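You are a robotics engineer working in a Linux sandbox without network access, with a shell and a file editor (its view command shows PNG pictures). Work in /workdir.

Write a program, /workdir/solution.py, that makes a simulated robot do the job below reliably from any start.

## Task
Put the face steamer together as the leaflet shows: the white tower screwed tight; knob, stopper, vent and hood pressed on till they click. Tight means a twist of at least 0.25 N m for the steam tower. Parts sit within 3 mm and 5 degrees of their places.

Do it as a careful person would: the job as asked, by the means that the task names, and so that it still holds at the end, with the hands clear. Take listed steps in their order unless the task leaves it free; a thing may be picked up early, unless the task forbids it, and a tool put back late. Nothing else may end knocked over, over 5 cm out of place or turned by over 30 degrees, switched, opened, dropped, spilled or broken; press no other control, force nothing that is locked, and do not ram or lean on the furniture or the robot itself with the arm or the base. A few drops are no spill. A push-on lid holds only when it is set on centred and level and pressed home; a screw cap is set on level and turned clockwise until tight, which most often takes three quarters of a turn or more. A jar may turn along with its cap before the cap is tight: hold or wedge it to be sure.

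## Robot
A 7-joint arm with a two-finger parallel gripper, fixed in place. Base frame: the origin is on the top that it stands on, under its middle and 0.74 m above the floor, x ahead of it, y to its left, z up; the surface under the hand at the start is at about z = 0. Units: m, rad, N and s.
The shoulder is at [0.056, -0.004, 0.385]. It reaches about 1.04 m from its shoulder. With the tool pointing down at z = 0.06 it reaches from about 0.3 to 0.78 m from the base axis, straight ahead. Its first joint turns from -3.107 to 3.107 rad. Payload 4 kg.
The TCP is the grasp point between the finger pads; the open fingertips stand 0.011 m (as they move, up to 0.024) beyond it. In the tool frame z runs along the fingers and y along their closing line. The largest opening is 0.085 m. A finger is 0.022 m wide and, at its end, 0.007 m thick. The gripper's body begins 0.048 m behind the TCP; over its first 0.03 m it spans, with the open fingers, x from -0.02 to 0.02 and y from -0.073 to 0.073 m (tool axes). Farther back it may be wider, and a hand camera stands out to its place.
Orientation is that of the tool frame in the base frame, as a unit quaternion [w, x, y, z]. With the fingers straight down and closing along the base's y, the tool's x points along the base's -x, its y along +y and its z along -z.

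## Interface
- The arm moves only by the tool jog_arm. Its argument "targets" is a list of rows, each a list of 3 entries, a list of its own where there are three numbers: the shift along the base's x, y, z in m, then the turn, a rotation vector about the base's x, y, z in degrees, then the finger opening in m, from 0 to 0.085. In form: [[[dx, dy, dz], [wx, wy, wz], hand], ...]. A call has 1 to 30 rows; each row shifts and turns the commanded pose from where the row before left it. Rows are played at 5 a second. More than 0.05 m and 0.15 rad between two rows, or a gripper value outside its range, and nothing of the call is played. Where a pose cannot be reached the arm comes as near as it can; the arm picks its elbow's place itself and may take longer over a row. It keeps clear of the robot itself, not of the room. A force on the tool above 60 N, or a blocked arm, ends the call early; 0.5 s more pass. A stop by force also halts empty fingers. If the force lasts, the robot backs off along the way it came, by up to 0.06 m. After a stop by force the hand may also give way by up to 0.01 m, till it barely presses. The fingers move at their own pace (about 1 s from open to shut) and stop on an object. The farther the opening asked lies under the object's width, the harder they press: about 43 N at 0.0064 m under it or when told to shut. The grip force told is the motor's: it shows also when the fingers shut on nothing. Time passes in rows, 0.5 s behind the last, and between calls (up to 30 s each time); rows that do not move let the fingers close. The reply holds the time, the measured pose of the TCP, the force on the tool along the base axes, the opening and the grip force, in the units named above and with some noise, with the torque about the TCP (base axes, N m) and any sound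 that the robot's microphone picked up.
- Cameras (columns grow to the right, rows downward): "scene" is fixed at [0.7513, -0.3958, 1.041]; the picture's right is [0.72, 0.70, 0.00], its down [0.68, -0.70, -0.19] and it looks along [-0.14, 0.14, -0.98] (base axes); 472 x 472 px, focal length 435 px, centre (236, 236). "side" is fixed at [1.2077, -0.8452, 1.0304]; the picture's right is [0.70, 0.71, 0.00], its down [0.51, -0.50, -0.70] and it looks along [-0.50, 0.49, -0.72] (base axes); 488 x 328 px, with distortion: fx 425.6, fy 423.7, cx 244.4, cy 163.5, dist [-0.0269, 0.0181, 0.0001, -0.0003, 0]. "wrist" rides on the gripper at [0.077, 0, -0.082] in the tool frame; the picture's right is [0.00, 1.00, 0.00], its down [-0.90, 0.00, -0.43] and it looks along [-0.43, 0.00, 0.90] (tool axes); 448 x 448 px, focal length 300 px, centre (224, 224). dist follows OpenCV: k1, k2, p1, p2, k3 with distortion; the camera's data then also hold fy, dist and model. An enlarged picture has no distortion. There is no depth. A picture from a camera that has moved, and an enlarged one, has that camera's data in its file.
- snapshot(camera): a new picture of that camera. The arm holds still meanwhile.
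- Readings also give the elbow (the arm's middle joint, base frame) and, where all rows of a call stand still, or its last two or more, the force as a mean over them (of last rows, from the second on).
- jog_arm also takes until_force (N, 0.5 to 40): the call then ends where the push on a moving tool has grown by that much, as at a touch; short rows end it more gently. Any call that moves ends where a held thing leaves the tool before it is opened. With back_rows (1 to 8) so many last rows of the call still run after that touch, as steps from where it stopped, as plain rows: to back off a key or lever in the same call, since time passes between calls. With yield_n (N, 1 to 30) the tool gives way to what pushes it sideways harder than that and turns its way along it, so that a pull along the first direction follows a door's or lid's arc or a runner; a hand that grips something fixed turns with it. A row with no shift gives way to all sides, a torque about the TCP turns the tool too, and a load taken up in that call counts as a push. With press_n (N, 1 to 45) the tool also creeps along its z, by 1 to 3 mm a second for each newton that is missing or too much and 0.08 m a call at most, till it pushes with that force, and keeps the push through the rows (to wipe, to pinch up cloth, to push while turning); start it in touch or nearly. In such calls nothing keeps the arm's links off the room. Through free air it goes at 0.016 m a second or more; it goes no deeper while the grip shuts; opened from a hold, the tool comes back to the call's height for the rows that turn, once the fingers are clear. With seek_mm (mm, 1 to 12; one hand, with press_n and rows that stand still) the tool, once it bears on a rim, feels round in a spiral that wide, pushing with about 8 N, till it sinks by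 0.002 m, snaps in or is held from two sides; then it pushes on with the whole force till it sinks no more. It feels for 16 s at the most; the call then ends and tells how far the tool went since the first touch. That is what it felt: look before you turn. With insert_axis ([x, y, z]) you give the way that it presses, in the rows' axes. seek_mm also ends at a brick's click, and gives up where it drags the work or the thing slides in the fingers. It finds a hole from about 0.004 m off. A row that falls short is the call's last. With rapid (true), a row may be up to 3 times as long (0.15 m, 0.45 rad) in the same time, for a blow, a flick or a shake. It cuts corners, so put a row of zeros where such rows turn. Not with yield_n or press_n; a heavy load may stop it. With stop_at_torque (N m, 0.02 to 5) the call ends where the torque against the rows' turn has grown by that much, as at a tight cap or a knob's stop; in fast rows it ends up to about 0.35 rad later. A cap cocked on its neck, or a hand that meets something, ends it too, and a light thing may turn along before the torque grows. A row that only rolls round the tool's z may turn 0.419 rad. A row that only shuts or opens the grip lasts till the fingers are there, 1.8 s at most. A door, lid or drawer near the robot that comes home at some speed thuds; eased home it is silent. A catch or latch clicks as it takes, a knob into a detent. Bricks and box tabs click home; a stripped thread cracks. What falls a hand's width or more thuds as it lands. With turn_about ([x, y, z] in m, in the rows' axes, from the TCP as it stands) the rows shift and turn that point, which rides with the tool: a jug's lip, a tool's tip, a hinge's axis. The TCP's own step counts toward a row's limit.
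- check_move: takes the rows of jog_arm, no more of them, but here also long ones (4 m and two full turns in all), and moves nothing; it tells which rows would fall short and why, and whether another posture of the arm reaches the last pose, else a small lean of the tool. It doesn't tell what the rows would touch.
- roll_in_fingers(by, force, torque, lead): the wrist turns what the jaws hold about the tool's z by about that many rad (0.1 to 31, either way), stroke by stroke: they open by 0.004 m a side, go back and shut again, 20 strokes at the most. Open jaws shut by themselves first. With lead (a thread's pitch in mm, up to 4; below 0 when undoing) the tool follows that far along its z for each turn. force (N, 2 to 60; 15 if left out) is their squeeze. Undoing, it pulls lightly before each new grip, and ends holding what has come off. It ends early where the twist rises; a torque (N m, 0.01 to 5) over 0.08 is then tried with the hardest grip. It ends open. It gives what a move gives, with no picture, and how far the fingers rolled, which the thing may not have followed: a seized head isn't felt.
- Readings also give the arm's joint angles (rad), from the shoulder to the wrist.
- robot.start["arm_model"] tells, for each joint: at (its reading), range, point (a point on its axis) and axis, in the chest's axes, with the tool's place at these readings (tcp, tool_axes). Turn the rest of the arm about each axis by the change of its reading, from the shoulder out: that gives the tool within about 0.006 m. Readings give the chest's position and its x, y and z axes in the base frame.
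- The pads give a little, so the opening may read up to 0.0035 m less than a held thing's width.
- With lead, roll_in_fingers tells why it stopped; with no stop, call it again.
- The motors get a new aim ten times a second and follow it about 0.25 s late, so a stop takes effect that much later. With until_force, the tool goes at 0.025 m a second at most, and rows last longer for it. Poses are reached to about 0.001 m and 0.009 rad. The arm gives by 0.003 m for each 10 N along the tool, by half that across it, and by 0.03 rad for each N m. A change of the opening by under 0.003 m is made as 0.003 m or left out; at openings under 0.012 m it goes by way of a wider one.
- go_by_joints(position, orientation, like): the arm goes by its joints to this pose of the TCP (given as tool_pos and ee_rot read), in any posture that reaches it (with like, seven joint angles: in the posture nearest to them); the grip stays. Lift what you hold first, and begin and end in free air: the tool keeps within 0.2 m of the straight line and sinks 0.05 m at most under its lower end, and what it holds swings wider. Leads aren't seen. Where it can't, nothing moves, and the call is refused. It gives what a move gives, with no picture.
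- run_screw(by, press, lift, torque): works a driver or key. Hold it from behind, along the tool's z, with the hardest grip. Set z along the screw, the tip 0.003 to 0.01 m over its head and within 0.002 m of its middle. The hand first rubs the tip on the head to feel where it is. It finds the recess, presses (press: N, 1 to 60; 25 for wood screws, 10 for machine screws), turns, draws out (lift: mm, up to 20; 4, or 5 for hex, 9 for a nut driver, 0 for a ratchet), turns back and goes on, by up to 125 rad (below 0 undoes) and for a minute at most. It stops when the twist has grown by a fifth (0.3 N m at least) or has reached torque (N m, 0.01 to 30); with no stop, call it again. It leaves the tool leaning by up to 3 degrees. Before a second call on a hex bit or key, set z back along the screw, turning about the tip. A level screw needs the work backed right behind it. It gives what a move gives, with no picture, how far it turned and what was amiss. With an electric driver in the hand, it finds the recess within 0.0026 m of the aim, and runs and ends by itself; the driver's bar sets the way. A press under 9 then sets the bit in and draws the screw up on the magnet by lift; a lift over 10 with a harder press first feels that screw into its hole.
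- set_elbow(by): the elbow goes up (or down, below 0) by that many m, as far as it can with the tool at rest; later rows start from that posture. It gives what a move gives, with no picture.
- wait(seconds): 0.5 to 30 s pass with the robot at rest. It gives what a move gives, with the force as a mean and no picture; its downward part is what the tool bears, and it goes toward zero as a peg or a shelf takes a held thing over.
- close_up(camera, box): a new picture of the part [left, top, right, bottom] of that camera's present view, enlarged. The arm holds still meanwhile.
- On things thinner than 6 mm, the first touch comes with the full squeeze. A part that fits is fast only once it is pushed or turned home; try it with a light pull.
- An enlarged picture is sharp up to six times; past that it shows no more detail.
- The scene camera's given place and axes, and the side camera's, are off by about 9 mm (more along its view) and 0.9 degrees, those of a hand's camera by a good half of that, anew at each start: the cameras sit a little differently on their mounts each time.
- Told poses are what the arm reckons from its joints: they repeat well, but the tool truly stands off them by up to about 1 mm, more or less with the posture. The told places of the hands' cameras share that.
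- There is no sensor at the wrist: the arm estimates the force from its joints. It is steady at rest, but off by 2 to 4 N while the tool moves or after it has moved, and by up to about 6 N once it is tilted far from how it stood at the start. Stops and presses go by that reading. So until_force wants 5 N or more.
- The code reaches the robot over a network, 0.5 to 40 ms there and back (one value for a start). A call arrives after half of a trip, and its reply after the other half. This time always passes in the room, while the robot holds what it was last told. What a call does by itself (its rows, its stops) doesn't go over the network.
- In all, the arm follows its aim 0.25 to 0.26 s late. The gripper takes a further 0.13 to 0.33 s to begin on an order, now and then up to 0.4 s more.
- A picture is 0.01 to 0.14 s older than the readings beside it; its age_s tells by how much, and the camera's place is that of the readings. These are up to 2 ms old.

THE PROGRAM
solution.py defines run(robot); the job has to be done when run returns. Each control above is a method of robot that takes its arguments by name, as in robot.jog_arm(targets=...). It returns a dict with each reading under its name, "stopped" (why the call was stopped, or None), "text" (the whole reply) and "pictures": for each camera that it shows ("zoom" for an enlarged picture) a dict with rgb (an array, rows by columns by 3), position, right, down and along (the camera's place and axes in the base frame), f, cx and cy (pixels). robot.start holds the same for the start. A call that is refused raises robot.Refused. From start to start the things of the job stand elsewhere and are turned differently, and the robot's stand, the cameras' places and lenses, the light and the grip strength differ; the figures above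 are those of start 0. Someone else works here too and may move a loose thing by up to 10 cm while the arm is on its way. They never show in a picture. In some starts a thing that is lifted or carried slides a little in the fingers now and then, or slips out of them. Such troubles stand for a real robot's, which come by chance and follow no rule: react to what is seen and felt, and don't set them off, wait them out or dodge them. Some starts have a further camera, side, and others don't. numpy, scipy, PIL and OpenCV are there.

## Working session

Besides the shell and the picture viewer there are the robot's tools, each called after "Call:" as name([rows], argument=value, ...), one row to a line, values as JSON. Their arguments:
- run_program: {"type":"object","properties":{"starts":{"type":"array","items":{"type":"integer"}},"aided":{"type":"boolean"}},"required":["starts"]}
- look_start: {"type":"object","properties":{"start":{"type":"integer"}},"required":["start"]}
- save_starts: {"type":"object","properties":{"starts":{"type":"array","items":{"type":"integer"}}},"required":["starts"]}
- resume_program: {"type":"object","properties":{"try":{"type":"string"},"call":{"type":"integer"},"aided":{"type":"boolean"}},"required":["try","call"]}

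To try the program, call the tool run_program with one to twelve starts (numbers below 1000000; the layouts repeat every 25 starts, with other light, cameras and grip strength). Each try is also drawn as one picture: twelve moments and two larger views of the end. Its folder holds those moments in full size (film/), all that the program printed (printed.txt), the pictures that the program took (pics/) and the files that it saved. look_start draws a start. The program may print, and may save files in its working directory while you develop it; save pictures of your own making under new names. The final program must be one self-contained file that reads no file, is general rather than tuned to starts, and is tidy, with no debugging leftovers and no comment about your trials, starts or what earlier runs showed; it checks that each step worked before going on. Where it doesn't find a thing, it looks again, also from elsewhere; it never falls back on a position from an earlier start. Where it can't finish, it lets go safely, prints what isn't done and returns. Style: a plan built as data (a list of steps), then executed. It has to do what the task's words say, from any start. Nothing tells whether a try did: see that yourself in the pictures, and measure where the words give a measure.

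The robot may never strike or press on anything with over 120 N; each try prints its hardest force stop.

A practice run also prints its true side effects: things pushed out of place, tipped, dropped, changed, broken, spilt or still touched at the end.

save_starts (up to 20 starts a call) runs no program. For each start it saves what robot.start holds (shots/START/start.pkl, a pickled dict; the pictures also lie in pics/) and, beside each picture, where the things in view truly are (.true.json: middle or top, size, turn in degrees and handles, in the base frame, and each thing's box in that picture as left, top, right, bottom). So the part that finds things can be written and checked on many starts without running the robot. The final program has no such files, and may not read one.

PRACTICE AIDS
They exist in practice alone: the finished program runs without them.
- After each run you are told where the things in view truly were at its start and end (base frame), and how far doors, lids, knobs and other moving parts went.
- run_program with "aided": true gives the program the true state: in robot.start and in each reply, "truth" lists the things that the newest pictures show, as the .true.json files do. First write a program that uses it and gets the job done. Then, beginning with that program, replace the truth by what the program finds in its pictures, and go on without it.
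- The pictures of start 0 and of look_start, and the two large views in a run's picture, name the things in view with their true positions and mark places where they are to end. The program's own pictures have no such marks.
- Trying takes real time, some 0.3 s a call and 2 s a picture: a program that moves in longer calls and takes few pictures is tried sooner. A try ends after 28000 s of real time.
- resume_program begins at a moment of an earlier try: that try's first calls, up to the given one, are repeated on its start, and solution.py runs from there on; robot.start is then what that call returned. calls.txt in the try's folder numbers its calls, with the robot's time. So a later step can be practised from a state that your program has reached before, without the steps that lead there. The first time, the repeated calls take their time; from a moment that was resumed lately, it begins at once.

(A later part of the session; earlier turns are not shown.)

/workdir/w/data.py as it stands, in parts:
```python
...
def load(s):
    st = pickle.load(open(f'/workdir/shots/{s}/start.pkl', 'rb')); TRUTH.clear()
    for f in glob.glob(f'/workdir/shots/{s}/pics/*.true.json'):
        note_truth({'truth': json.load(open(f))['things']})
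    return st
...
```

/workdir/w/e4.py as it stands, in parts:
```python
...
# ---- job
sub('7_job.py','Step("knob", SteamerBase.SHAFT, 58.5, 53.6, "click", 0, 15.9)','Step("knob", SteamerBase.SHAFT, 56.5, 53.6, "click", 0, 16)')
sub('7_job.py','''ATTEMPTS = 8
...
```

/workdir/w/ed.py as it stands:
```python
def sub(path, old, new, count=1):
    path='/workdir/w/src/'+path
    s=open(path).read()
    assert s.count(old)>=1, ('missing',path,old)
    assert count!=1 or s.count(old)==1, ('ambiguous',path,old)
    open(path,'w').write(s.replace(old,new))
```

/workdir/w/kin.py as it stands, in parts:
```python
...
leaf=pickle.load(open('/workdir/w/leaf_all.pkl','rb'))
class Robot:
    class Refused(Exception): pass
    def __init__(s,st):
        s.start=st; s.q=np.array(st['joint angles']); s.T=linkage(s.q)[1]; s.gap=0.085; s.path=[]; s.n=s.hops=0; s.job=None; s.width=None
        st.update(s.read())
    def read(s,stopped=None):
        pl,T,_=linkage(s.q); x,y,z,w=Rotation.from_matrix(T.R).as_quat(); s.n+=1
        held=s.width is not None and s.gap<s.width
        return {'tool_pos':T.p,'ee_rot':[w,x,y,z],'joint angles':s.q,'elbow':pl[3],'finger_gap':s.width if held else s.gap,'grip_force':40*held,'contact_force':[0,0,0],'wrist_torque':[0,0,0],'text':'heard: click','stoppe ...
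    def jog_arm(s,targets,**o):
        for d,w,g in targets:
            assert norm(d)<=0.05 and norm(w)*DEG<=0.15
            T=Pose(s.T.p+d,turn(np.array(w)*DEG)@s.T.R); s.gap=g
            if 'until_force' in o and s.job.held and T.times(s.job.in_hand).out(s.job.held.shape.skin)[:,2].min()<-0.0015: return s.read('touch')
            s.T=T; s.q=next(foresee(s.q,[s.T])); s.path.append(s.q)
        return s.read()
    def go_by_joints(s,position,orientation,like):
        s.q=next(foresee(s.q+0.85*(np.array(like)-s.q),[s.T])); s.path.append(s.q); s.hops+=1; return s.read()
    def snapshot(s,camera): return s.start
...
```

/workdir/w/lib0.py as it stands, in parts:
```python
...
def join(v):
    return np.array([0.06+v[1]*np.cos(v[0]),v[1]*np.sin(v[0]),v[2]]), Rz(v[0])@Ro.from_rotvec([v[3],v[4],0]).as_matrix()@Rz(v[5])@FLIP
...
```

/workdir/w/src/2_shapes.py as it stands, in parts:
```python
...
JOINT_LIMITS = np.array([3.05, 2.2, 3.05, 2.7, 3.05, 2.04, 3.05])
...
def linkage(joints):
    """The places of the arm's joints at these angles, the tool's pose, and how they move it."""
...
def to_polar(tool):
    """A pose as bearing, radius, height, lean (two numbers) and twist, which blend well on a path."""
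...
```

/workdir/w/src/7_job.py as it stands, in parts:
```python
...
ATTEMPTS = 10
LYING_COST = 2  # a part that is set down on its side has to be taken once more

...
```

```bash
cd /workdir; cat w/src/3_vision.py; cat w/src/3b_detect.py; cat w/data.py; ls; ls w w/dev
```

```text
# ------------------------------------------------------------------------------------- vision

class View:
    """A picture and its camera. `mount` holds the camera's offset from its told pose."""

    def __init__(self, picture, mount, gap=None):
        self.rgb, self.f, self.mount, self.gap = picture["rgb"], picture["f"], mount, gap
        self.middle = np.array([picture["cx"], picture["cy"]]) - 0.5
        axes = np.column_stack([picture[key] for key in ("right", "down", "along")])
        self.told = Pose(np.array(picture["position"]), Rotation.from_matrix(axes).as_matrix())
        self.tool = None if gap is None else self.told.times(CAMERA.inverse())
        self.gradients = {}

    @property
    def eye(self):
        return self.told.times(Pose(self.mount[:3], turn(self.mount[3:])))

    @cached_property
    def light(self):
        return np.log(self.rgb.astype(np.float32) + 20)

    @cached_property
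    def colours(self):
        """Redness, blueness and brightness, each against the picture's usual one."""
        red, green, blue = cv2.split(cv2.GaussianBlur(self.light, (0, 0), 0.8))
        colours = np.dstack([red - green, blue - green, (red + green + blue) / 3])
        return colours - np.median(colours[:2 * len(colours) // 3], (0, 1))

    @cached_property
    def detail(self):
        """How surely (0 to 1) each pixel lies at an edge or in a pattern."""
        band = norm(cv2.GaussianBlur(self.light, (0, 0), 1) - cv2.GaussianBlur(self.light, (0, 0), 2.5))
        return band ** 2 / (band ** 2 + max(0.03, 4 * np.median(band)) ** 2)

    def read(self, image, points):
        """An image's values where these points show; 0 outside the picture."""
        pixels = self.project(points)
        return (sample(image, pixels[..., 0], pixels[..., 1]).T * self.shows(pixels).T).T

    def uncovered(self, bodies):
        """An image that is 0 where these bodies, each given by its corners, show, and else 1."""
        image = np.ones(self.rgb.shape[:2], np.float32)
        for corners in bodies:
            corners = corners[self.eye.into(corners)[:, 2] > 0.02]
            if len(corners) > 2:
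                pixels = self.project(corners).clip(-9999, 9999).astype(np.int32)
                cv2.fillConvexPoly(image, cv2.convexHull(pixels), 0)
        return image

    def project(self, points):
        local = self.eye.into(points)
        return self.middle + self.f * local[..., :2] / np.maximum(local[..., 2:], 1e-3)

    def at_height(self, pixels, height):
        """Where the rays through these pixels come down to this height."""
        eye = self.eye
        flat = (pixels - self.middle) / self.f
        rays = np.concatenate([flat, np.ones_like(flat[..., :1])], -1) @ eye.R.T
        return eye.p + rays * (height - eye.p[2]) / np.minimum(rays[..., 2:], -1e-3)

    def shows(self, pixels, border=3):
        return ((pixels > border) & (pixels < np.array(self.rgb.shape[1::-1]) - 1 - border)).all(-1)

    def pixel_size(self, point):
        return max(self.eye.into(point)[2], 0.02) / self.f

    def blur_for(self, length, point):
        """The blur, in pixels, for matching edges to about this length at this point."""
        return 2 ** (round(2 * np.log2(max(1.0, length / self.pixel_size(point)))) / 2)

    def normals(self, points, directions):
        along = unit(self.project(points + directions * 1e-4) - self.project(points))
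        return along[..., ::-1] * [-1, 1]

    def edge_strength(self, pixels, normals, blur):
        """How surely (0 to 1) and how strongly an edge with this normal passes each pixel."""
        if blur not in self.gradients:
            band = (cv2.GaussianBlur(self.light, (0, 0), blur)
                    - cv2.GaussianBlur(self.light, (0, 0), 3 * blur))
            slopes = [cv2.Sobel(band, cv2.CV_32F, *order, scale=blur / 2) for order in ((1, 0), (0, 1))]
            self.gradients[blur] = slopes, max(0.025, 3 * np.median(np.abs(slopes[0][::3, ::3])))
        slopes, noise = self.gradients[blur]
        dx, dy = (sample(slope, pixels[..., 0], pixels[..., 1]) for slope in slopes)
        nx, ny = normals[..., :1].astype(np.float32), normals[..., 1:].astype(np.float32)
        strength = np.maximum(norm(dx * nx + dy * ny) - norm(dy * nx - dx * ny), 0) / 3 ** 0.5
        return strength ** 2 / (strength ** 2 + noise ** 2), strength

    def nearest_edges(self, pixels, normals, blur):
        """The offset along each normal to the most likely edge nearby, and a weight for it."""
        steps = np.linspace(-3, 3, 13)
        probes = pixels[:, None] + normals[:, None] * steps[:, None] * blur
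        sure, strength = self.edge_strength(probes, normals[:, None], blur)
        before, here, after = strength[:, :-2], strength[:, 1:-1], strength[:, 2:]
        peak = (here >= before) & (here > after)
        best = np.arange(len(pixels)), np.argmax(peak * here * np.exp(-steps[1:-1] ** 2 / 6), 1)
        between = (before - after)[best] / np.minimum((before - 2 * here + after)[best], -1e-9) / 4
        return (steps[1:-1][best[1]] + between * peak[best]) * blur, (peak * sure[:, 1:-1])[best]

    def in_sight(self, points, thing, others):
        """Which of a thing's points show, and what share that is of those that face the camera."""
        rays = unit(self.eye.p - points)[:, None]
        depths = np.r_[np.arange(0.0006, 0.004, 0.0008), np.arange(0.004, 2 * thing.shape.size, 0.003)]
        facing = thing.distance(points[:, None] + rays * depths[:, None]).min(1) > -0.00015
        seen = facing & self.shows(self.project(points))
        if self.tool is not None:
            seen &= ~self.behind_hand(points)
        for other in others:
            nearest = (rays[:, 0] * (other.centre - points)).sum(1)
            passing = points + rays[:, 0] * np.maximum(nearest, 0)[:, None]
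            close = seen & (norm(passing - other.centre) < other.shape.size)
            if other.name not in (thing.name, "leaflet") and close.any():
                depths = np.arange(-other.shape.size, other.shape.size, 0.003)
                depths = np.maximum(nearest[close, None] + depths, 0.002)
                probes = points[close, None] + rays[close] * depths[..., None]
                seen[close] = other.distance(probes).min(1) > 0.0004
        return seen, seen.sum() / max(facing.sum(), 1)

    def behind_hand(self, points):
        start = self.tool.into(self.eye.p)
        ray = self.tool.into(points) - start + 1e-9
        hidden = np.zeros(len(points), bool)
        for centre, half in hand_boxes(round(self.gap / MM))[:9]:
            ends = [(centre + sign * (half + 0.001) - start) / ray for sign in (-1, 1)]
            enter, leave = np.minimum(*ends).max(1), np.maximum(*ends).min(1)
            hidden |= (enter < leave) & (enter < 1) & (leave > 0)
        return hidden

    def edges(self, thing, others, count):
        """Points on a thing's visible edges, their directions, and the share not hidden or cut off."""
        step = 20 * thing.shape.size / count
        points, directions = thing.shape.outline(thing.pose.into(self.eye.p), step)
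        points, directions = thing.pose.out(points), directions @ thing.pose.R.T
        seen, share = self.in_sight(points, thing, others)
        return points[seen], directions[seen], share


def freedom(shift, spin=(0, 0, 0), axes=np.eye(3)):
    """How far a fit may be expected to shift (mm) and turn (degrees) a thing along these axes."""
    return np.kron(np.eye(2), axes) * np.r_[np.multiply(shift, MM), np.multiply(spin, DEG)]


ON_TABLE = freedom((10, 10, 0), (0, 0, 10))
COARSE, FINE = (0.002, 0.002, 0.001, 0.0005, 0.0005), (0.0005, 0.00025, 0.00025, 0.00025)


def refine(thing, views, others, free, lengths, mount_free=None):
    """Move a thing, and with mount_free the views' camera too, till its edges lie on the pictures'."""
    spread = np.zeros(6) if mount_free is None else mount_free
    total = np.zeros(12)
    for length in lengths:
        slopes, offsets, weights, blurs = [], [], [], []
        for view in views:
            points, directions, _ = view.edges(thing, others, 400)
            if len(points) < 10:
                continue
            eye, blur = view.eye, view.blur_for(length, thing.centre)
            normals = view.normals(points, directions)
            offset, weight = view.nearest_edges(view.project(points), normals, blur)
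            local = eye.into(points)
            pull = np.c_[normals, -(normals * local[:, :2]).sum(1) / local[:, 2]] * view.f / local[:, 2:]
            world = pull @ eye.R.T
            slopes.append(np.c_[np.c_[world, np.cross(points - thing.centre, world)] @ free,
                                -np.c_[pull, np.cross(local, pull)] * spread])
            offsets.append(offset)
            weights.append(weight)
            blurs.append(np.full(len(points), blur))
        if not slopes:
            return
        blur = np.concatenate(blurs)
        slope, offset = np.vstack(slopes) / blur[:, None], np.concatenate(offsets) / blur
        step = np.zeros(12)
        for _ in range(6):
            weight = 0.5 * np.concatenate(weights) / (1 + ((offset - slope @ step) / 0.7) ** 2)
            step = np.linalg.solve(slope.T @ (slope * weight[:, None]) + np.eye(12),
                                   slope.T @ (weight * offset) - total)
        total += step
        move = free @ step[:6]
        thing.pose = thing.pose.turned(move[3:], thing.centre).shifted(move[:3])
        views[0].mount += spread * step[6:]


def edge_match(thing, view, others, length=0.0005):
    """The share of a thing's visible edges that the picture shows, and how much of it is in view."""
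    points, directions, share = view.edges(thing, others, 300)
    if len(points) < 10:
        return 0.0, 0.0
    blur = view.blur_for(length, thing.centre)
    offset, weight = view.nearest_edges(view.project(points), view.normals(points, directions), blur)
    return (weight * np.exp(-(offset / blur) ** 2 / 2)).mean(), share


def best_shifts(thing, view, others, reach, step, axes=np.eye(3)[:2], count=3):
    """The shifts along two axes, within reach, at which a thing's edges match best, with scores."""
    points, directions, _ = view.edges(thing, others, 110)
    if len(points) < 10:
        return []
    shifts = level_grid(reach, reach, step)[..., :2] @ axes
    pixels = view.project(points + shifts[:, :, None])
    blur = view.blur_for(0.6 * step, thing.centre)
    sure, strength = view.edge_strength(pixels, view.normals(points, directions), blur)
    scores = ((sure + strength / (strength + 0.2)) * view.shows(pixels)).mean(-1).astype(np.float32)
    peaks = np.argwhere(scores >= cv2.dilate(scores, np.ones((5, 5))))
    peaks = sorted(map(tuple, peaks), key=lambda peak: -scores[peak])[:count]
    return [(scores[peak], shifts[peak]) for peak in peaks]



# ------------------------------------------------------------------------------------- detection

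# Redness and blueness of the paints, and the tilts (degrees) at which things rest, usual one first.
PURPLE, YELLOW, TEAL, BLUE = (0.1, 0.26), (0.08, -0.36), (-0.34, -0.05), (-0.24, 0.16)
WHITE, GREY = (0.0, 0.0), (-0.015, 0.035)
Looks = namedtuple("Looks", "paint tilts")
LOOKS = {
    "base": Looks(WHITE, (0,)),
    "hood": Looks(PURPLE, (0, 66, 180)),
    "tank": Looks(BLUE, (0, 90, 180)),
    "vent": Looks(PURPLE, (0, 97, 180)),
    "tower": Looks(PURPLE, (90, 0, 180)),
    "seal": Looks(TEAL, (0, 90)),
    "wick": Looks(YELLOW, (0, 90)),
    "knob": Looks(PURPLE, (0, 90, 180)),
    "filter": Looks(GREY, (0, 90, 115)),
    "cup": Looks(GREY, (0, 80, 180)),
    "stopper": Looks(GREY, (0, 64, 90, 180)),
}
TOWER_BAND = 0.0164  # the tower is white above this height
ROUGH = freedom((10, 10, 4), (0, 0, 10))


def like_paint(colours, paint):
    return np.exp(-(norm(colours[..., :2] - paint) / (0.12 + 0.2 * norm(paint))) ** 2)


def colour_match(thing, view, others):
    """How well (0 to 1) the picture shows a thing's paint where the thing would be."""
    skin = thing.shape.skin[::1 + len(thing.shape.skin) // 200]
    points = thing.pose.out(skin)
    seen, _ = view.in_sight(points, thing, others)
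    white = (skin[:, 2] > TOWER_BAND) & (thing.name == "tower")
    shares = [like_paint(view.read(view.colours, points[seen & zone]), paint).mean()
              for zone, paint in ((white, WHITE), (~white, LOOKS[thing.name].paint))
              if (seen & zone).any()]
    return min(shares, default=0.0)


def hints(view, name, uncovered, middle, count):
    """The places round a middle, and at its level, where a picture most suggests a thing."""
    shape, paint = SHAPES[name], LOOKS[name].paint
    sign = like_paint(view.colours, paint).astype(np.float32)
    if paint == WHITE:
        sign *= np.clip(view.colours[..., 2] / 0.25, 0, 1) * (0.5 + view.detail)
    elif paint == GREY:
        sign *= view.detail * np.clip(0.5 - view.colours[..., 2] / 0.4, 0, 1)
    step = shape.radius / 5 + 0.001
    grid = view.at_height(view.middle, middle[2] + shape.centre[2]) + level_grid(0.7, 0.7, step)
    sign = cv2.GaussianBlur(view.read(sign * uncovered, grid), (0, 0), 0.7 * shape.radius / step)
    sign *= np.exp(-(norm(grid - middle) / 0.56) ** 6) * (box_distance(grid, *STAND) > 0.01)
    peaks = (sign >= cv2.dilate(sign, np.ones((7, 7)))) & (sign > max(0.03, 0.25 * sign.max()))
    return list(grid[peaks][np.argsort(-sign[peaks])[:count]] - UP * shape.centre[2])


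def resting(name, place, tilt, heading):
    """A thing that rests on this place, with its middle right over it."""
    shape, R = SHAPES[name], about_z(heading) @ about_y(tilt)
    lowest = (shape.skin @ R[2]).min() if tilt else 0.0
    return Thing(name, Pose(np.r_[(place - R @ shape.centre)[:2], place[2] - lowest], R))


def likeness(thing, view, others):
    edges, share = edge_match(thing, view, others)
    return edges * colour_match(thing, view, others) * min(1, share / 0.5)


def collides(thing, others):
    return any(other.distance(thing.skin).min() < -0.005 for other in others
               if other.name not in (thing.name, "leaflet"))


def candidates(view, name, places, tilts, others, free):
    """Poses near these places at which a picture may show a thing, with their likeness, best first."""
    size, rough = SHAPES[name].size, []
    step = np.clip(size / 12, 0.002, 0.005)
    for place, tilt in itertools.product(places, tilts):
        turns = 36 if name == "base" else 24 if 0 < tilt < 180 else 1
        for heading in np.arange(turns) * 2 * np.pi / turns:
            thing = resting(name, place, tilt * DEG, heading)
            for score, shift in best_shifts(thing, view, [], min(size, 0.06), step, count=1):
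                thing.pose = thing.pose.shifted(shift)
                rough.append((score, thing))
    rough = sorted(rough, key=lambda entry: -entry[0])[:20]
    rough = [(score * colour_match(thing, view, others), thing) for score, thing in rough
             if not collides(thing, others)]
    found = []
    for _, thing in sorted(rough, key=lambda entry: -entry[0])[:4]:
        refine(thing, [view], others, free, (step, step / 2) + COARSE[2:])
        found.append((likeness(thing, view, others), thing))
    return sorted(found, key=lambda entry: -entry[0])


def leaflet_signs(view, uncovered):
    """An image of how printed and how white each place is, and whether it can be seen."""
    pixel = view.pixel_size(view.at_height(view.middle, 0))

    def closed(image, width):
        disc = cv2.getStructuringElement(cv2.MORPH_ELLIPSE, (int(width / pixel) | 1,) * 2)
        return cv2.morphologyEx(image, cv2.MORPH_CLOSE, disc)

    white = view.colours[..., 2] - norm(view.colours[..., :2])
    paper = np.clip((closed(white, 0.035) + 0.1) / 0.15, 0, 1)
    printed = closed(cv2.GaussianBlur(view.detail, (0, 0), 1), 0.035)
    return np.dstack([printed * paper, closed(white, 0.012), uncovered]).astype(np.float32)


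def best_leaflet(views, signs, origin, headings, offsets, margin):
    """Of these headings, and offsets in the leaflet's axes, the pose that looks most like the card."""
    shape, poses = SHAPES["leaflet"], []
    face = shape.on_face(np.array(list(itertools.product(np.linspace(-0.85, 0.85, 8),
                                                         np.linspace(0.1, 0.9, 5)))))
    rim, along = shape.outline(None, 0.035)
    inward = margin * np.cross(along, unit(np.cross(*shape.FACE)))
    for R in map(about_z, headings):
        places, score = origin + offsets @ R.T, 0
        for view, image in zip(views, signs):
            card, inside, outside = (view.read(image, places[:, None] + points @ R.T)
                                     for points in (face, rim + inward, rim - inward))
            rise = np.clip((inside[..., 1] - outside[..., 1]) / 0.15, -1, 1) - 0.5 * outside[..., 0] - 0.1
            score = score + (((card[..., 0] - 0.2) * card[..., 2]).sum(1)
                             + (rise * inside[..., 2] * outside[..., 2]).sum(1))
        poses.append((score.max(), Pose(places[score.argmax()], R)))
    return max(poses, key=lambda entry: entry[0])[1]


def find_leaflet(views, signs, middle):
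    """The leaflet: a white, printed card that faces the middle of the work."""
    rough = best_leaflet(views, signs, middle, np.arange(0, 360, 4) * DEG,
                         level_grid(0.45, 0.21, 0.015).reshape(-1, 3) + [0, 0.4, 0], 0.01)
    headings = np.arctan2(rough.R[1, 0], rough.R[0, 0]) + np.arange(-6, 7) * DEG
    return Thing("leaflet", best_leaflet(views, signs, rough.p, headings,
                                         level_grid(0.024, 0.024, 0.003).reshape(-1, 3), 0.005))
import sys, glob, json, pickle
exec(''.join(open(p).read() for p in sorted(glob.glob('/workdir/w/src/*.py'))))
exec(open('/workdir/w/dev/common.py').read())
def load(s):
    st = pickle.load(open(f'/workdir/shots/{s}/start.pkl', 'rb')); TRUTH.clear()
    for f in glob.glob(f'/workdir/shots/{s}/pics/*.true.json'):
        note_truth({'truth': json.load(open(f))['things']})
    return st
def logged(run):
    out = []
    for e in pickle.load(open(f'/workdir/runs/{run}/log.pkl', 'rb')):
        v = View(e, np.array(e['mount']), e['gap']); v.entry = e; out.append(v); TRUTH.update(e['truth'])
    return out
class FakeArm(Arm):
    def __init__(s, reading): s.reading = reading
pics
runs
shots
solution.py
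start0
w
w:
a.png
b.png
build.py
cal0.py
cal1.py
cal2.py
data.py
dev
e1.py
e2.py
e3.py
e4.py
ed.py
feels.py
holds.pkl
kin.py
lamp.py
leaf.pkl
leaf_all.pkl
leafs.py
lib0.py
mont.py
rep.py
say.sh
slides.py
src
src_032
swivel.py
t.py
t1.py
t2.py
t3.py
t4.py
vis0.py
x8.pkl
x8b.pkl
yaw

w/dev:
col1.py
common.py
exp1.py
exp10.py
exp11.py
exp12.py
exp13.py
exp14.py
exp2.py
exp3.py
exp4.py
exp5.py
exp6.py
exp7.py
exp8.py
exp9.py
first8.py
only_survey.py
sw.py
watch.py
```

```bash
cd /workdir/w; cat ed.py; cat > e5.py <<'EOF'
from ed import sub
sub('7_job.py','LYING_COST = 2  #','LYING_COST = 3.5  #')
EOF
python3 e5.py
python3 - <<'EOF'
s=open('/workdir/w/kin.py').read()
s=s.replace("s.path=[];","s.path=[]; s.tags=[];")
s=s.replace("s.path.append(s.q)\n","s.path.append(s.q); s.tags.append(tag())\n").replace("s.path.append(s.q); s.hops+=1","s.path.append(s.q); s.tags.append(tag()+'*'); s.hops+=1")
s=s.replace("class Robot:","""def tag():
    f=sys._getframe(2); names=[]; part=''
    while f:
        if f.f_code.co_name not in ('follow','call','move','go','<module>','assemble','swing_elbow','fetch'): names.append(f.f_code.co_name)
        if f.f_code.co_name=='assemble': part=f.f_locals['step'].part
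        f=f.f_back
    return part+':'+'/'.join(names[::-1])
class Robot:""")
s+="""    ex=np.abs(P)-JOINT_LIMITS; i,j=np.unravel_index(ex.argmax(),ex.shape); k=n0+int(np.argmin(worst[n0:])); k0=int(np.argmin(worst[:n0]))
    if ex.max()>-0.02: print('   lim',i,'joint',j+1,rb.tags[i],P[i].round(2),'polar',to_polar(linkage(P[i])[1]).round(2),'sw',sw[i].round())
    if worst[k]<0.01: print('   lamp',k,rb.tags[k],P[k].round(2),'polar',to_polar(linkage(P[k])[1]).round(2),'sw',sw[k].round())
    if worst[k0]<0.01: print('   lamp0',k0,n0,rb.tags[k0],P[k0].round(2),'polar',to_polar(linkage(P[k0])[1]).round(2),'sw',sw[k0].round(),'shoulder in leaflet',sh.round(2),'wall dir',np.round(np.arctan2(L.R[1,1],L.R[0,1]),2))
"""
open('/workdir/w/kin.py','w').write(s)
EOF
cd /workdir; (python3 w/kin.py 0 0 1 2 3 4 5 6 7 8 9 > /tmp/k0.txt 2>&1 &); python3 w/kin.py 0 10 11 12 13 14 15 16 17 18 19 > /tmp/k1.txt 2>&1; sleep 20; cat /tmp/k0.txt /tmp/k1.txt
```

```text
def sub(path, old, new, count=1):
    path='/workdir/w/src/'+path
    s=open(path).read()
    assert s.count(old)>=1, ('missing',path,old)
    assert count!=1 or s.count(old)==1, ('ambiguous',path,old)
    open(path,'w').write(s.replace(old,new))
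0 tuck 1.0 cal 6 calls 305 hops 52 lamp 28/33 sw 9..95 lim 0.23 cpu 12 towe90:2.8 tw24 []
   lim 613 joint 5 tower:put_down/let_go/let_go/set_grip [-2.78  2.18 -0.83  2.32  3.28  0.43 -0.84] polar [-0.95  0.41  0.04  0.52 -1.14  0.43] sw 95.0
1 tuck 1.0 cal 6 calls 283 hops 37 lamp 37/45 sw 8..83 lim 0.24 cpu 10 towe90:2.0 tw24 []
   lim 570 joint 5 tower:put_down/let_go/let_go/set_grip [-1.71  1.89 -0.96  2.36  3.29  1.51 -1.72] polar [-0.8   0.5   0.05  0.02 -1.05  0.02] sw 80.0
2 tuck 1.0 cal 6 calls 291 hops 44 lamp -41/23 sw 4..92 lim 0.54 cpu 11 towe90:2.3 tw24 []
   lim 551 joint 5 tower:put_down/feel [-0.9   2.08 -1.    2.14  3.59  1.16 -1.58] polar [ 0.17  0.56  0.04  0.11 -1.25  0.09] sw 92.0
   lamp0 0 58 : [ 1.28  0.58  0.37  1.48 -0.22  1.13  2.25] polar [ 1.06  0.5   0.29 -0.    0.    2.06] sw -13.0 shoulder in leaflet [-0.57 -0.14  0.38] wall dir 2.37
3 tuck 1.0 cal 6 calls 308 hops 56 lamp -6/-23 sw -81..73 lim 0.14 cpu 10 towe90:2.4 tw24 []
   lim 600 joint 5 tower:put_down/feel [-1.23  1.46 -0.3   1.91  3.19  1.45 -2.82] polar [-1.01  0.65  0.04 -0.04 -1.26 -0.04] sw 21.0
   lamp 852 cup:check/rise/mind_elbow* [-0.72  0.86  1.03  1.79  2.27 -1.02 -2.09] polar [-1.33  0.45  0.18  0.    0.    0.29] sw -42.0
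   lamp0 0 52 : [-0.38  0.42  0.37  1.87 -0.19  0.89 -2.33] polar [-0.65  0.4   0.26 -0.   -0.   -2.52] sw -9.0 shoulder in leaflet [-0.6  -0.07  0.38] wall dir 0.79
4 tuck 1.0 cal 6 calls 306 hops 50 lamp -31/40 sw 9..106 lim 0.01 cpu 11 towe90:2.8 tw24 []
   lim 644 joint 5 tower:put_down/let_go/let_go/set_grip [-1.97  2.19 -1.27  1.95  3.06  0.45 -0.87] polar [-0.67  0.59  0.04  0.5  -1.15  0.41] sw 106.0
   lamp0 0 56 : [ 0.55  0.38  0.84  1.82 -0.32  1.08 -2.72] polar [-0.07  0.39  0.32 -0.   -0.   -3.05] sw -19.0 shoulder in leaflet [-0.61 -0.11  0.38] wall dir 1.57
5 tuck 0.0 cal 6 calls 294 hops 45 lamp 80/36 sw -11..37 lim -0.35 cpu 10 towe90:1.6 tw24 []
6 tuck 1.0 cal 6 calls 306 hops 57 lamp -19/33 sw -7..71 lim 0.70 cpu 10 towe90:3.1 tw24 []
   lim 549 joint 7 tower:pick/pick/set_grip [-0.37  1.51 -0.48  2.28  1.66  1.58 -3.75] polar [-0.91  0.3   0.03 -0.83 -0.64 -0.91] sw 36.0
   lamp0 0 58 : [-0.5   0.52 -0.94  1.82  0.48  1.05  2.41] polar [ 0.14  0.41  0.28 -0.    0.    2.89] sw 27.0 shoulder in leaflet [-0.58 -0.11  0.38] wall dir 1.55
7 tuck 0.0 cal 6 calls 294 hops 30 lamp 151/62 sw -21..46 lim -0.15 cpu 13 towe90:2.8 tw24 hood0:2.2 []
8 tuck -0.0 cal 6 calls 299 hops 46 lamp 3/31 sw -55..14 lim -0.19 cpu 12 towe90:3.2 tw24 ['stopper: the arm did not get where it should (it fell short)']
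   lamp0 0 53 : [ 0.42  0.59  0.75  1.62 -0.44  1.1  -2.59] polar [-0.06  0.47  0.28  0.   -0.   -2.99] sw -25.0 shoulder in leaflet [ 0.15 -0.55  0.38] wall dir -0.72
9 tuck 0.0 cal 6 calls 273 hops 23 lamp 80/35 sw -9..29 lim -0.24 cpu 9 towe90:1.7 tw24 []
10 tuck 1.0 cal 6 calls 327 hops 76 lamp -28/-31 sw -78..62 lim 0.37 cpu 12 towe90:1.8 tw24 []
   lim 573 joint 5 tower:put_down/let_go/let_go/set_grip [-1.19  1.62 -0.35  2.22  3.42  1.8  -2.6 ] polar [-0.8   0.53  0.04  0.02 -1.26  0.02] sw 29.0
   lamp 924 tank:insert/come_over/travel [ 0.08  0.68  0.5   1.54  2.78 -1.01 -2.42] polar [-0.22  0.51  0.24 -0.    0.    0.42] sw -18.0
   lamp0 0 57 : [-0.4   0.66 -0.93  1.67  0.58  1.11  2.35] polar [ 0.17  0.46  0.27  0.   -0.    2.87] sw 32.0 shoulder in leaflet [-0.58 -0.11  0.38] wall dir 1.57
11 tuck 0.0 cal 6 calls 321 hops 41 lamp 129/43 sw -18..32 lim -0.27 cpu 15 towe90:1.7 towe90:2.0 tw24 hood0:2.2 []
12 tuck -0.0 cal 6 calls 299 hops 38 lamp 158/64 sw -40..12 lim -0.25 cpu 11 towe90:0.8 towe90:2.2 tw24 []
13 tuck 1.0 cal 6 calls 329 hops 85 lamp 55/-35 sw -69..77 lim 0.49 cpu 13 towe90:2.4 tw24 hood0:2.3 ['hood: the arm did not get where it should (it fell short)', 'hood: the arm did not get where it should (it fell short)']
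   lim 641 joint 5 tower:put_down/let_go/let_go/set_grip [-1.34  1.61 -0.34  2.21  3.54  1.72 -2.55] polar [-0.87  0.53  0.04  0.11 -1.25  0.09] sw 28.0
   lamp 988 tank:insert/come_over/travel [ 0.12  0.71  0.41  1.46  2.83 -1.04 -2.5 ] polar [-0.12  0.53  0.24  0.    0.    0.4 ] sw -16.0
14 tuck 1.0 cal 6 calls 304 hops 54 lamp 38/39 sw 8..74 lim 0.06 cpu 10 towe90:2.0 tw24 []
   lim 598 joint 5 tower:put_down/let_go/let_go/set_grip [-1.27  1.52 -0.7   2.2   3.11  1.47 -2.33] polar [-0.73  0.56  0.05 -0.06 -1.05 -0.05] sw 49.0
15 tuck 1.0 cal 6 calls 286 hops 36 lamp 31/54 sw 7..71 lim 0.14 cpu 10 towe90:3.0 tw24 []
   lim 582 joint 5 tower:put_down/let_go/let_go/set_grip [-1.49  1.72 -0.69  2.42  3.19  1.86 -2.27] polar [-0.94  0.47  0.05 -0.11 -1.04 -0.11] sw 58.0
16 tuck 1.0 cal 6 calls 296 hops 47 lamp 11/21 sw -5..75 lim -0.19 cpu 11 towe90:3.0 tw24 []
17 tuck 0.0 cal 6 calls 263 hops 13 lamp 114/49 sw -9..30 lim -0.17 cpu 9 towe90:1.9 tw24 []
18 tuck 1.0 cal 6 calls 332 hops 31 lamp 47/52 sw 17..67 lim -0.21 cpu 25 towe90:0.1 towe90:0.0 towe90:0.0 towe90:0.0 towe90:0.0 towe90:0.0 towe90:0.0 towe90:0.0 ["tower: it can't be held so that it can be fitted", "tower: it can't be held so that it can be fitted"]
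19 tuck 0.0 cal 6 calls 267 hops 58 lamp 113/34 sw -74..64 lim -0.21 cpu 9 refind ['tower: there is no way to take it', 'tower: there is no way to take it']
```

```bash
cd /workdir; ls runs | tail -5; ls runs/033 runs/033/* | head -30; cat w/dev/exp14.py; cat w/dev/common.py; cat w/dev/watch.py
```

```text
032_start4
032_start6
032_start7
032_start9
033_start14

def run(robot):
    arm, cell = resumed(robot, held='hood', grip=0.0); B = SteamerBase
    try:
        for n in ('filter', 'cup', 'wick'): del cell.things[n]
        part = cell.held; vent = cell.things['vent']
        tool = Pose(vent.pose.p * [1, 1, 0] + UP * 0.178, part.pose.R).times(cell.in_hand.inverse())
        cell.travel(tool)
        v = arm.look(at=vent.centre, size=0.14); save_overlay('hood_c', v, [part, vent, cell.things['base']], cell.others()); print(TRUTH['hood'], part.centre)
        tool = tool.shifted(-UP * 0.014); arm.move([tool]); arm.trim(tool); bottom(cell, 'over')
        arm.feel(-UP * 0.045, 6); bottom(cell, 'felt')
        save_overlay('hood_e', arm.look(at=cell.held.centre, size=0.1), [cell.held], cell.others()); print(TRUTH['hood'])
        release(cell, 0.012, 0.03)
        top = part.pose.out(UP * 0.066)
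        arm.shift(UP * max(0, top[2] + 0.032 - arm.aim.p[2])); arm.grip = 0.066
        arm.move(blend(arm.aim, Pose(np.r_[top[:2], arm.aim.p[2]], arm.aim.R), 0.02))
        arm.feel(-UP * 0.06, 6); show(arm, 'top')
        save_overlay('hood_f', arm.look(), [part], cell.others())
        for f in (15, 25, 35, 44):
            arm.press(f, 6, yield_n=3); show(arm, f'push{f}')
            if arm.clicked: break
        arm.press(2, 4); arm.shift(UP * 0.04)
        report(cell, part)
    finally:
        pickle.dump(LOG, open('log.pkl', 'wb'))


import pickle, time
TRUTH = {}
LOG = []
def note_truth(r):
    for t in r.get("truth", []) or []:
        TRUTH[t["name"].split()[-1] if t["name"] != "crank knob" else "crank"] = t
def true_thing(name):
    t = TRUTH[name]
    R = about_z(t["yaw"] * DEG)
    if name == "tower" and t["tilt"] > 45:
        R = R @ about_y(90.0 * DEG)
    return Thing(name, Pose(np.array(t["centre"]) - R @ UP * SHAPES[name].height / 2, R))
_call = Arm.call
STD = ('time_s','tool_pos','ee_rot','contact_force','wrist_torque','finger_gap','grip_force','joint','elbow','chest','stops so far')
def show(arm, tag=''):
    l = arm.reading
    print(f"{tag} t{l['time_s']} p{np.round(np.array(l['tool_pos'])*1000,1)} F{l['contact_force']} M{l['wrist_torque']} gap{l['finger_gap']} {l['grip_force']} {(l['stopped'] or '')[:50]}", [x[:60] for x in l['text'].split('\n') if not x.startswith(STD + ('stopped', 'hardest', 'mean'))] or '')
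_look = Arm.look
class Spy:
    def __init__(s, robot):
        s.r = robot; s.n = 0; note_truth(robot.start)
        pics = robot.start.setdefault('pictures', {})
        for c in ('scene', 'wrist'):
            if c not in pics:
                r = robot.snapshot(camera=c); pics[c] = r['pictures'][c]; note_truth(r)
    def __getattr__(s, k):
        v = getattr(s.r, k)
        if k in ("start", "Refused"): return v
        def f(**a):
            r = v(**a); s.n += 1; note_truth(r)
            rows = a.get('targets'); d = np.round(np.sum([x[0] for x in rows], 0) * 1000, 1) if rows else ''
            o = {x: y for x, y in a.items() if x not in ('targets', 'like', 'box')}
            extra = [x[:110] for x in r['text'].split('\n') if not x.startswith(STD)] if k not in ('snapshot', 'close_up') else ''
            with open('trace.txt', 'a') as fh:
                fh.write(f"{s.n} {k} {len(rows) if rows else ''} {d} {round(rows[-1][2],4) if rows else ''} {o or ''} | t{r.get('time_s')} p{np.round(np.array(r.get('tool_pos',0))*1000,1)} F{r.get('contact_force')} M{r.get('wrist_torque')} g{r.get('finger_gap')} {r.get('grip_force')} q{np.round(r.get('joint angles',0),2)} {extra}\n")
            return r
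        return f
def look(self, *a, **k):
    v = _look(self, *a, **k)
    LOG.append(dict(n=self.robot.n, rgb=v.rgb, f=v.f, cx=v.middle[0] + .5, cy=v.middle[1] + .5, position=v.told.p, right=v.told.R[:, 0], down=v.told.R[:, 1], along=v.told.R[:, 2], gap=v.gap, mount=v.mount.copy(), truth=dict(TRUTH)))
    return v
Arm.look = look
def overlay(view, things, others=()):
    S = 2
    im = cv2.resize(view.rgb, None, fx=S, fy=S, interpolation=cv2.INTER_CUBIC)
    for t in things:
        pts, _, _ = view.edges(t, list(others), 300)
        for u, v in view.project(pts):
            cv2.circle(im, (int((u + .5) * S * 16 - 8), int((v + .5) * S * 16 - 8)), 14, (255, 0, 0), -1, cv2.LINE_AA, 4)
    return im
def save_overlay(name, view, things, others=()):
    cv2.imwrite(name + ".jpg", overlay(view, things, others)[..., ::-1], [1, 88])

import traceback
def err(thing):
    T = TRUTH.get(thing.name)
    if not T: return 'no truth'
    return f"err{np.round((thing.centre - (UP*0 + T['centre']))[:2 if thing.name in ('base','leaflet') else 3] * 1000).astype(int)} tilt{thing.tilt / DEG:.0f}/{T['tilt']}"
def wrapm(cls, name, after=None, before=None):
    f = getattr(cls, name)
    def g(self, *a, **k):
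        if before: before(self, *a, **k)
        r = f(self, *a, **k)
        if after: after(self, r, *a, **k)
        return r
    setattr(cls, name, g)
LAST = {}
_em = edge_match
def edge_match(thing, view, others, length=0.0005):
    r = _em(thing, view, others, length); LAST[thing.name] = np.round(r, 2); LAST['view'] = view; LAST['others'] = others; return r
def say(job, *a):
    with open('say.txt', 'a') as fh: print(f"[{job.arm.robot.n}]", *a, file=fh)
def shot(job, tag, *things):
    save_overlay(f"{job.arm.robot.n:04d}_{tag}", LAST['view'], things, LAST['others'])
def a_confirm(job, r, thing, *a):
    say(job, 'confirm', thing.name, r, LAST[thing.name], err(thing)); shot(job, 'confirm_' + thing.name, thing)
wrapm(Survey, 'confirm', a_confirm)
def a_track(job, r, name, view):
    if not r and LAST[name][1] > 0.15: say(job, 'track fails', name, LAST[name], err(job.things[name]))
wrapm(Survey, 'track', a_track)
wrapm(Survey, 'place_leaflet', lambda job, r, s: say(job, 'leaflet', err(job.things['leaflet']), np.round(job.arm.mounts['scene'][:3] * 1000), (np.round(turn_between(true_thing('leaflet').pose.R, job.things['leaflet'].pose.R)[2] / DEG, 1) if 'leaflet' in TRUTH else '')))
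wrapm(Survey, 'calibrate', lambda job, r: say(job, 'mount', np.round(job.arm.mounts['wrist'] * 1000, 1), LAST['base'], err(job.things['base'])))
wrapm(Survey, 'vantage', lambda job, r, t, *a: say(job, 'visit', np.round(t, 2), r is not None, sorted(job.lost)))
wrapm(Survey, 'look_round', lambda job, r: say(job, 'surveyed', job.arm.reading['time_s'], 'cpu', round(time.process_time()), [(n, err(t)) for n, t in job.things.items()]))
def a_sight(job, r, part, *a):
    LOG[-1]['fit'] = (part.name, tuple(part.pose))
    say(job, 'sight', part.name, LAST[part.name], err(part), 'gap', job.arm.gap, job.arm.grip_force); shot(job, 'sight_' + part.name, part)
wrapm(Job, 'sight', a_sight)
wrapm(Job, 'pick', before=lambda job, r: say(job, 'PICK', r.part.name, f'cost {r.cost:.2f} lean {np.arccos(-r.grasp.tool.R[2,2])/DEG:.0f} tool {np.arccos(-r.tool.R[2,2])/DEG:.0f}', np.round(r.tool.p, 3), np.round(r.grasp.tool.p * 1000, 1), round(r.grasp.opened, 4)))
def b_hold(job): job._h = job.in_hand
def a_hold(job, r):
    d = job.in_hand.p - job._h.p; p = job.held
    say(job, 'hold', p.name, np.round(_em(p, LAST['view'], LAST['others']), 2), round(job.first_match, 2), 'slid', np.round(d * 1000, 1), np.round(turn_between(job._h.R, job.in_hand.R) / DEG, 1), err(p), f'foot {job.foot_height():.1f}', TRUTH[p.name]['foot_top_z'], job.arm.gap, job.arm.grip_force); shot(job, 'hold_' + p.name, p)
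wrapm(Job, 'check_hold', a_hold, b_hold)
def a_seat(job, r, step):
    say(job, 'seat', LAST['base'], err(job.things['base'])); shot(job, 'seat_' + step.part, job.things['base'])
wrapm(Job, 'sight_seat', a_seat)
def a_on(job, r, step):
    T = TRUTH[step.part]; say(job, 'on seat', step.part, np.round(_em(r, LAST['view'], LAST['others']), 2), f'z {r.pose.p[2] * 1000:.1f} tilt {r.tilt/DEG:.1f} true', T['foot_top_z'], T['tilt'])
wrapm(Job, 'see_on_seat', lambda job, r, step: (a_on(job, r, step), shot(job, 'on_' + step.part, r)))
wrapm(Job, 'take_in_hand', lambda job, r, p: r and say(job, 'in hand', p.name, np.round(job.in_hand.p * 1000, 1), np.round((job.first_fit.p - job.in_hand.p) * 1000, 1)))
wrapm(Job, 'put_down', lambda job, r: say(job, 'put down', np.round(job.arm.tool.p, 3)))
wrapm(Job, 'twist', lambda job, r, t: say(job, 'twist', len(t), r, job.arm.reading['wrist_torque'], np.round(job.arm.tool.p[2] * 1000, 1)))
wrapm(Job, 'back_off', before=lambda job, step: say(job, 'BACK OFF', sys.exc_info()[1]))
wrapm(Job, 'assemble', lambda job, r, s: say(job, 'DONE', s.part, job.arm.reading['time_s'], 'cpu', round(time.process_time())))
import sys
_run = run
def run(robot):
    try:
        _run(Spy(robot))
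    except Exception:
        print(traceback.format_exc()[-900:])
    finally:
        pickle.dump(LOG, open('log.pkl', 'wb')); pickle.dump(TRUTH, open('end.pkl', 'wb'))ls: cannot access 'runs/033': No such file or directory
ls: cannot access 'runs/033/*': No such file or directory
```

```bash
cd /workdir; ls runs/033_start14; cut -c1-260 runs/033_start14/trace.txt | head -50; cat runs/033_start14/printed.txt | cut -c1-250 | head -60; cat w/dev/sw.py
```

```text
calls.txt
film
film.png
pics
printed.txt
solution.py
trace.txt
1 jog_arm 23 [ 21.8 124.6 -58.3] 0.085  | t5.1 p[ 320.9 -328.7  200.7] F[-0.6, -1.7, 0.1] M[0.16, -0.15, -0.05] g0.085 0.0 q[-1.34  0.63 -0.64  1.88  0.52  0.8   0.02] []
2 go_by_joints    {'position': [0.3209, -0.3287, 0.2007], 'orientation': [0.002, 0.981, -0.196, 0.0]} | t6.3 p[ 320.8 -328.6  200.8] F[0.5, -1.0, 1.5] M[0.04, -0.09, 0.01] g0.085 0.1 q[-1.44  0.7  -0.83  1.88  0.67  0.87 -0.12] []
3 go_by_joints    {'position': [0.3208, -0.3286, 0.2008], 'orientation': [0.002, 0.98, -0.197, 0.0]} | t8.0 p[ 320.9 -328.7  200.5] F[0.8, -0.9, -0.8] M[0.07, 0.01, 0.01] g0.085 0.1 q[-1.61  0.92 -1.22  1.87  0.99  1.11 -0.39] []
4 go_by_joints    {'position': [0.3209, -0.3287, 0.2005], 'orientation': [0.002, 0.981, -0.195, 0.001]} | t10.4 p[ 320.4 -328.5  200.3] F[0.6, -1.2, -1.2] M[0.1, -0.07, 0.22] g0.085 0.1 q[-1.63  1.41 -1.77  1.87  1.36  1.71 -0.66] []
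5 go_by_joints    {'position': [0.3204, -0.3285, 0.2003], 'orientation': [0.0, 0.981, -0.193, 0.002]} | t14.7 p[ 320.3 -328.1  200.2] F[0.5, -0.6, 0.5] M[-0.02, -0.14, -0.03] g0.085 0.1 q[-1.21  0.58 -0.43  1.89  0.34  0.74  0.2 ] []
6 go_by_joints    {'position': [0.3203, -0.3281, 0.2002], 'orientation': [-0.001, 0.981, -0.192, 0.004]} | t16.6 p[ 319.7 -328.   199.8] F[-1.0, -1.5, 0.6] M[0.22, -0.22, -0.08] g0.085 0.1 q[-0.87  0.53  0.06  1.91 -0.07  0.71  0.59] []
7 set_elbow    {'by': -0.05} | t19.1 p[ 320.3 -327.7  200. ] F[0.9, -0.5, 0.5] M[0.06, 0.14, 0.08] g0.085 0.1 q[-0.26  0.71  0.99  1.93 -0.76  0.93  1.25] []
8 set_elbow    {'by': -0.1} | t20.8 p[ 322.5 -324.7  197.1] F[1.6, -0.3, -0.6] M[0.06, 0.11, 0.17] g0.085 0.0 q[-0.25  0.72  1.    1.93 -0.78  0.94  1.27] ['out of reach, approached as far as the arm can: row 1', 'the forearm leant on something, up to 146 N', 
9 set_elbow    {'by': 0.05} | t22.8 p[ 322.3 -325.2  197. ] F[-1.0, -0.7, 0.9] M[0.0, -0.23, 0.0] g0.085 0.1 q[-0.66  0.55  0.35  1.92 -0.29  0.72  0.8 ] ['hardest press of base, trunk or arm so far: 145 N']
10 set_elbow    {'by': 0.2} | t23.6 p[ 322.3 -325.1  197. ] F[-1.0, -0.5, 0.9] M[-0.01, -0.23, 0.0] g0.085 0.0 q[-0.66  0.55  0.35  1.92 -0.29  0.72  0.8 ] ['out of reach, approached as far as the arm can: row 1', 'hardest press of base, trunk or arm so far: 1
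11 set_elbow    {'by': 0.2} | t24.4 p[ 322.3 -325.1  197. ] F[-0.8, -0.5, 0.8] M[-0.02, -0.2, 0.0] g0.085 0.1 q[-0.66  0.55  0.35  1.92 -0.29  0.72  0.8 ] ['out of reach, approached as far as the arm can: row 1', 'hardest press of base, trunk or arm so far: 14
12 set_elbow    {'by': -0.1} | t27.5 p[ 324.1 -323.3  195.8] F[2.3, 2.6, -1.8] M[-0.25, 0.01, 0.22] g0.085 0.0 q[-0.25  0.72  1.    1.93 -0.79  0.94  1.28] ['out of reach, approached as far as the arm can: row 1', 'the forearm leant on something, up to 151 N',
[-1.48  0.71 -0.88  1.88  0.71  0.89 -0.15] [-1.44  0.7  -0.83  1.88  0.67  0.87 -0.12] [0.0858, -0.266, 0.7101] 1.2
 t6.3 p[ 320.8 -328.6  200.8] F[0.5, -1.0, 1.5] M[0.04, -0.09, 0.01] gap0.085 0.1  
[-1.64  0.96 -1.29  1.88  1.02  1.17 -0.43] [-1.61  0.92 -1.22  1.87  0.99  1.11 -0.39] [0.0358, -0.331, 0.6441] 1.7
 t8.0 p[ 320.9 -328.7  200.5] F[0.8, -0.9, -0.8] M[0.07, 0.01, 0.01] gap0.085 0.1  
[-1.64  1.47 -1.85  1.87  1.39  1.8  -0.66] [-1.63  1.41 -1.77  1.87  1.36  1.71 -0.66] [0.0211, -0.4131, 0.4591] 2.4
 t10.4 p[ 320.4 -328.5  200.3] F[0.6, -1.2, -1.2] M[0.1, -0.07, 0.22] gap0.085 0.1  
[-1.18  0.61 -0.44  1.87  0.37  0.74  0.15] [-1.21  0.58 -0.43  1.89  0.34  0.74  0.2 ] [0.135, -0.2148, 0.7388] 4.3
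 t14.7 p[ 320.3 -328.1  200.2] F[0.5, -0.6, 0.5] M[-0.02, -0.14, -0.03] gap0.085 0.1  
[-0.87  0.54  0.05  1.89 -0.05  0.71  0.57] [-0.87  0.53  0.06  1.91 -0.07  0.71  0.59] [0.1931, -0.165, 0.7479] 1.9
 t16.6 p[ 319.7 -328.   199.8] F[-1.0, -1.5, 0.6] M[0.22, -0.22, -0.08] gap0.085 0.1  
-0.05 [-0.26  0.71  0.99  1.93 -0.76  0.93  1.25] [0.3252, -0.08, 0.702] 2.5
 t19.1 p[ 320.3 -327.7  200. ] F[0.9, -0.5, 0.5] M[0.06, 0.14, 0.08] gap0.085 0.1  
-0.1 [-0.25  0.72  1.    1.93 -0.78  0.94  1.27] [0.3302, -0.078, 0.698] 1.7
 t20.8 p[ 322.5 -324.7  197.1] F[1.6, -0.3, -0.6] M[0.06, 0.11, 0.17] gap0.085 0.0 the arm was blocked (forearm on something outside) ['out of reach, approached as far as the arm can: row 1', 'the forearm leant on something, up to 146 N']
0.05 [-0.66  0.55  0.35  1.92 -0.29  0.72  0.8 ] [0.23, -0.1402, 0.7431] 2.0
 t22.8 p[ 322.3 -325.2  197. ] F[-1.0, -0.7, 0.9] M[0.0, -0.23, 0.0] gap0.085 0.1  
0.2 [-0.66  0.55  0.35  1.92 -0.29  0.72  0.8 ] [0.23, -0.1402, 0.7431] 0.8
 t23.6 p[ 322.3 -325.1  197. ] F[-1.0, -0.5, 0.9] M[-0.01, -0.23, 0.0] gap0.085 0.0  ['out of reach, approached as far as the arm can: row 1']
0.2 [-0.66  0.55  0.35  1.92 -0.29  0.72  0.8 ] [0.23, -0.1402, 0.7431] 0.8
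 t24.4 p[ 322.3 -325.1  197. ] F[-0.8, -0.5, 0.8] M[-0.02, -0.2, 0.0] gap0.085 0.1  ['out of reach, approached as far as the arm can: row 1']
-0.1 [-0.25  0.72  1.    1.93 -0.79  0.94  1.28] [0.332, -0.0769, 0.697] 3.1
 t27.5 p[ 324.1 -323.3  195.8] F[2.3, 2.6, -1.8] M[-0.25, 0.01, 0.22] gap0.085 0.0 the arm was blocked (forearm on something outside) ['out of reach, approached as far as the arm can: row 1', 'the forearm leant on something, up to 151 N']

def run(robot):
    robot = Spy(robot); arm = Arm(robot)
    start = to_polar(arm.tool); start[5] = arm.reading["joint angles"][6] + wrap(start[5] - arm.reading["joint angles"][6])
    arm.move(sweep(start, np.array([-0.9, 0.42, 0.2, 0, 0, 0.5])))
    for side, k in ((-1, 0), (-1, 1), (-1, 2), (1, 5), (1, 1)):
        q = list(swings(np.array(arm.reading["joint angles"]), side))[k]
        t = arm.reading['time_s']
        arm.call("go_by_joints", position=list(arm.reading["tool_pos"]), orientation=list(arm.reading["ee_rot"]), like=q.tolist())
        print(np.round(q, 2), np.round(arm.reading['joint angles'], 2), arm.reading['elbow'], round(arm.reading['time_s'] - t, 1)); show(arm)
    arm.aim = arm.tool
    for by in (-0.05, -0.1, 0.05, 0.2, 0.2, -0.1):
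        t = arm.reading['time_s']
        arm.call("set_elbow", by=by); print(by, np.round(arm.reading['joint angles'], 2), arm.reading['elbow'], round(arm.reading['time_s'] - t, 1)); show(arm)
```

```bash
cd /workdir; python3 - <<'EOF'
import pickle
st=pickle.load(open('/workdir/shots/0/start.pkl','rb'))
print(st.keys())
import pprint; pprint.pprint(st['arm_model'])
EOF
```

```text
dict_keys(['stopped', 'text', 'time_s', 'tool_pos', 'ee_rot', 'contact_force', 'wrist_torque', 'finger_gap', 'grip_force', 'joint angles', 'elbow', 'chest position', 'chest axes', 'pictures', 'arm_model'])
{'at': [-0.84683, 0.52447, 0.07295, 1.42175, -0.04032, 1.19625, -2.21639],
 'axis': [[0.0, 0.0, 1.0],
          [0.7491, 0.6624, 0.0],
          [-0.3317, 0.3751, -0.8656],
          [0.7889, 0.6134, -0.0365],
          [-0.5608, 0.743, 0.3654],
          [0.7984, 0.6021, 0.001],
          [-0.0012, -0.0002, 1.0]],
 'point': [[0.06, 0.0, -0.1283],
           [0.056, -0.0036, 0.0],
           [0.121, -0.0867, 0.1821],
           [0.1958, -0.1617, 0.364],
           [0.3177, -0.3127, 0.2876],
           [0.3772, -0.3913, 0.2489],
           [0.3776, -0.3911, 0.0815]],
 'range': [[-3.05433, 3.05433],
           [-2.19911, 2.19911],
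           [-3.05433, 3.05433],
           [0.03491, 2.53073],
           [-3.05433, 3.05433],
           [-2.04204, 2.04204],
           [-3.05433, 3.05433]],
 'slides': [False, False, False, False, False, False, False],
 'tcp': [0.3778, -0.3911, -0.0606],
 'tool_axes': [[-1.0, -0.0005, -0.0012],
               [-0.0005, 1.0, 0.0002],
               [0.0012, 0.0002, -1.0]]}
```

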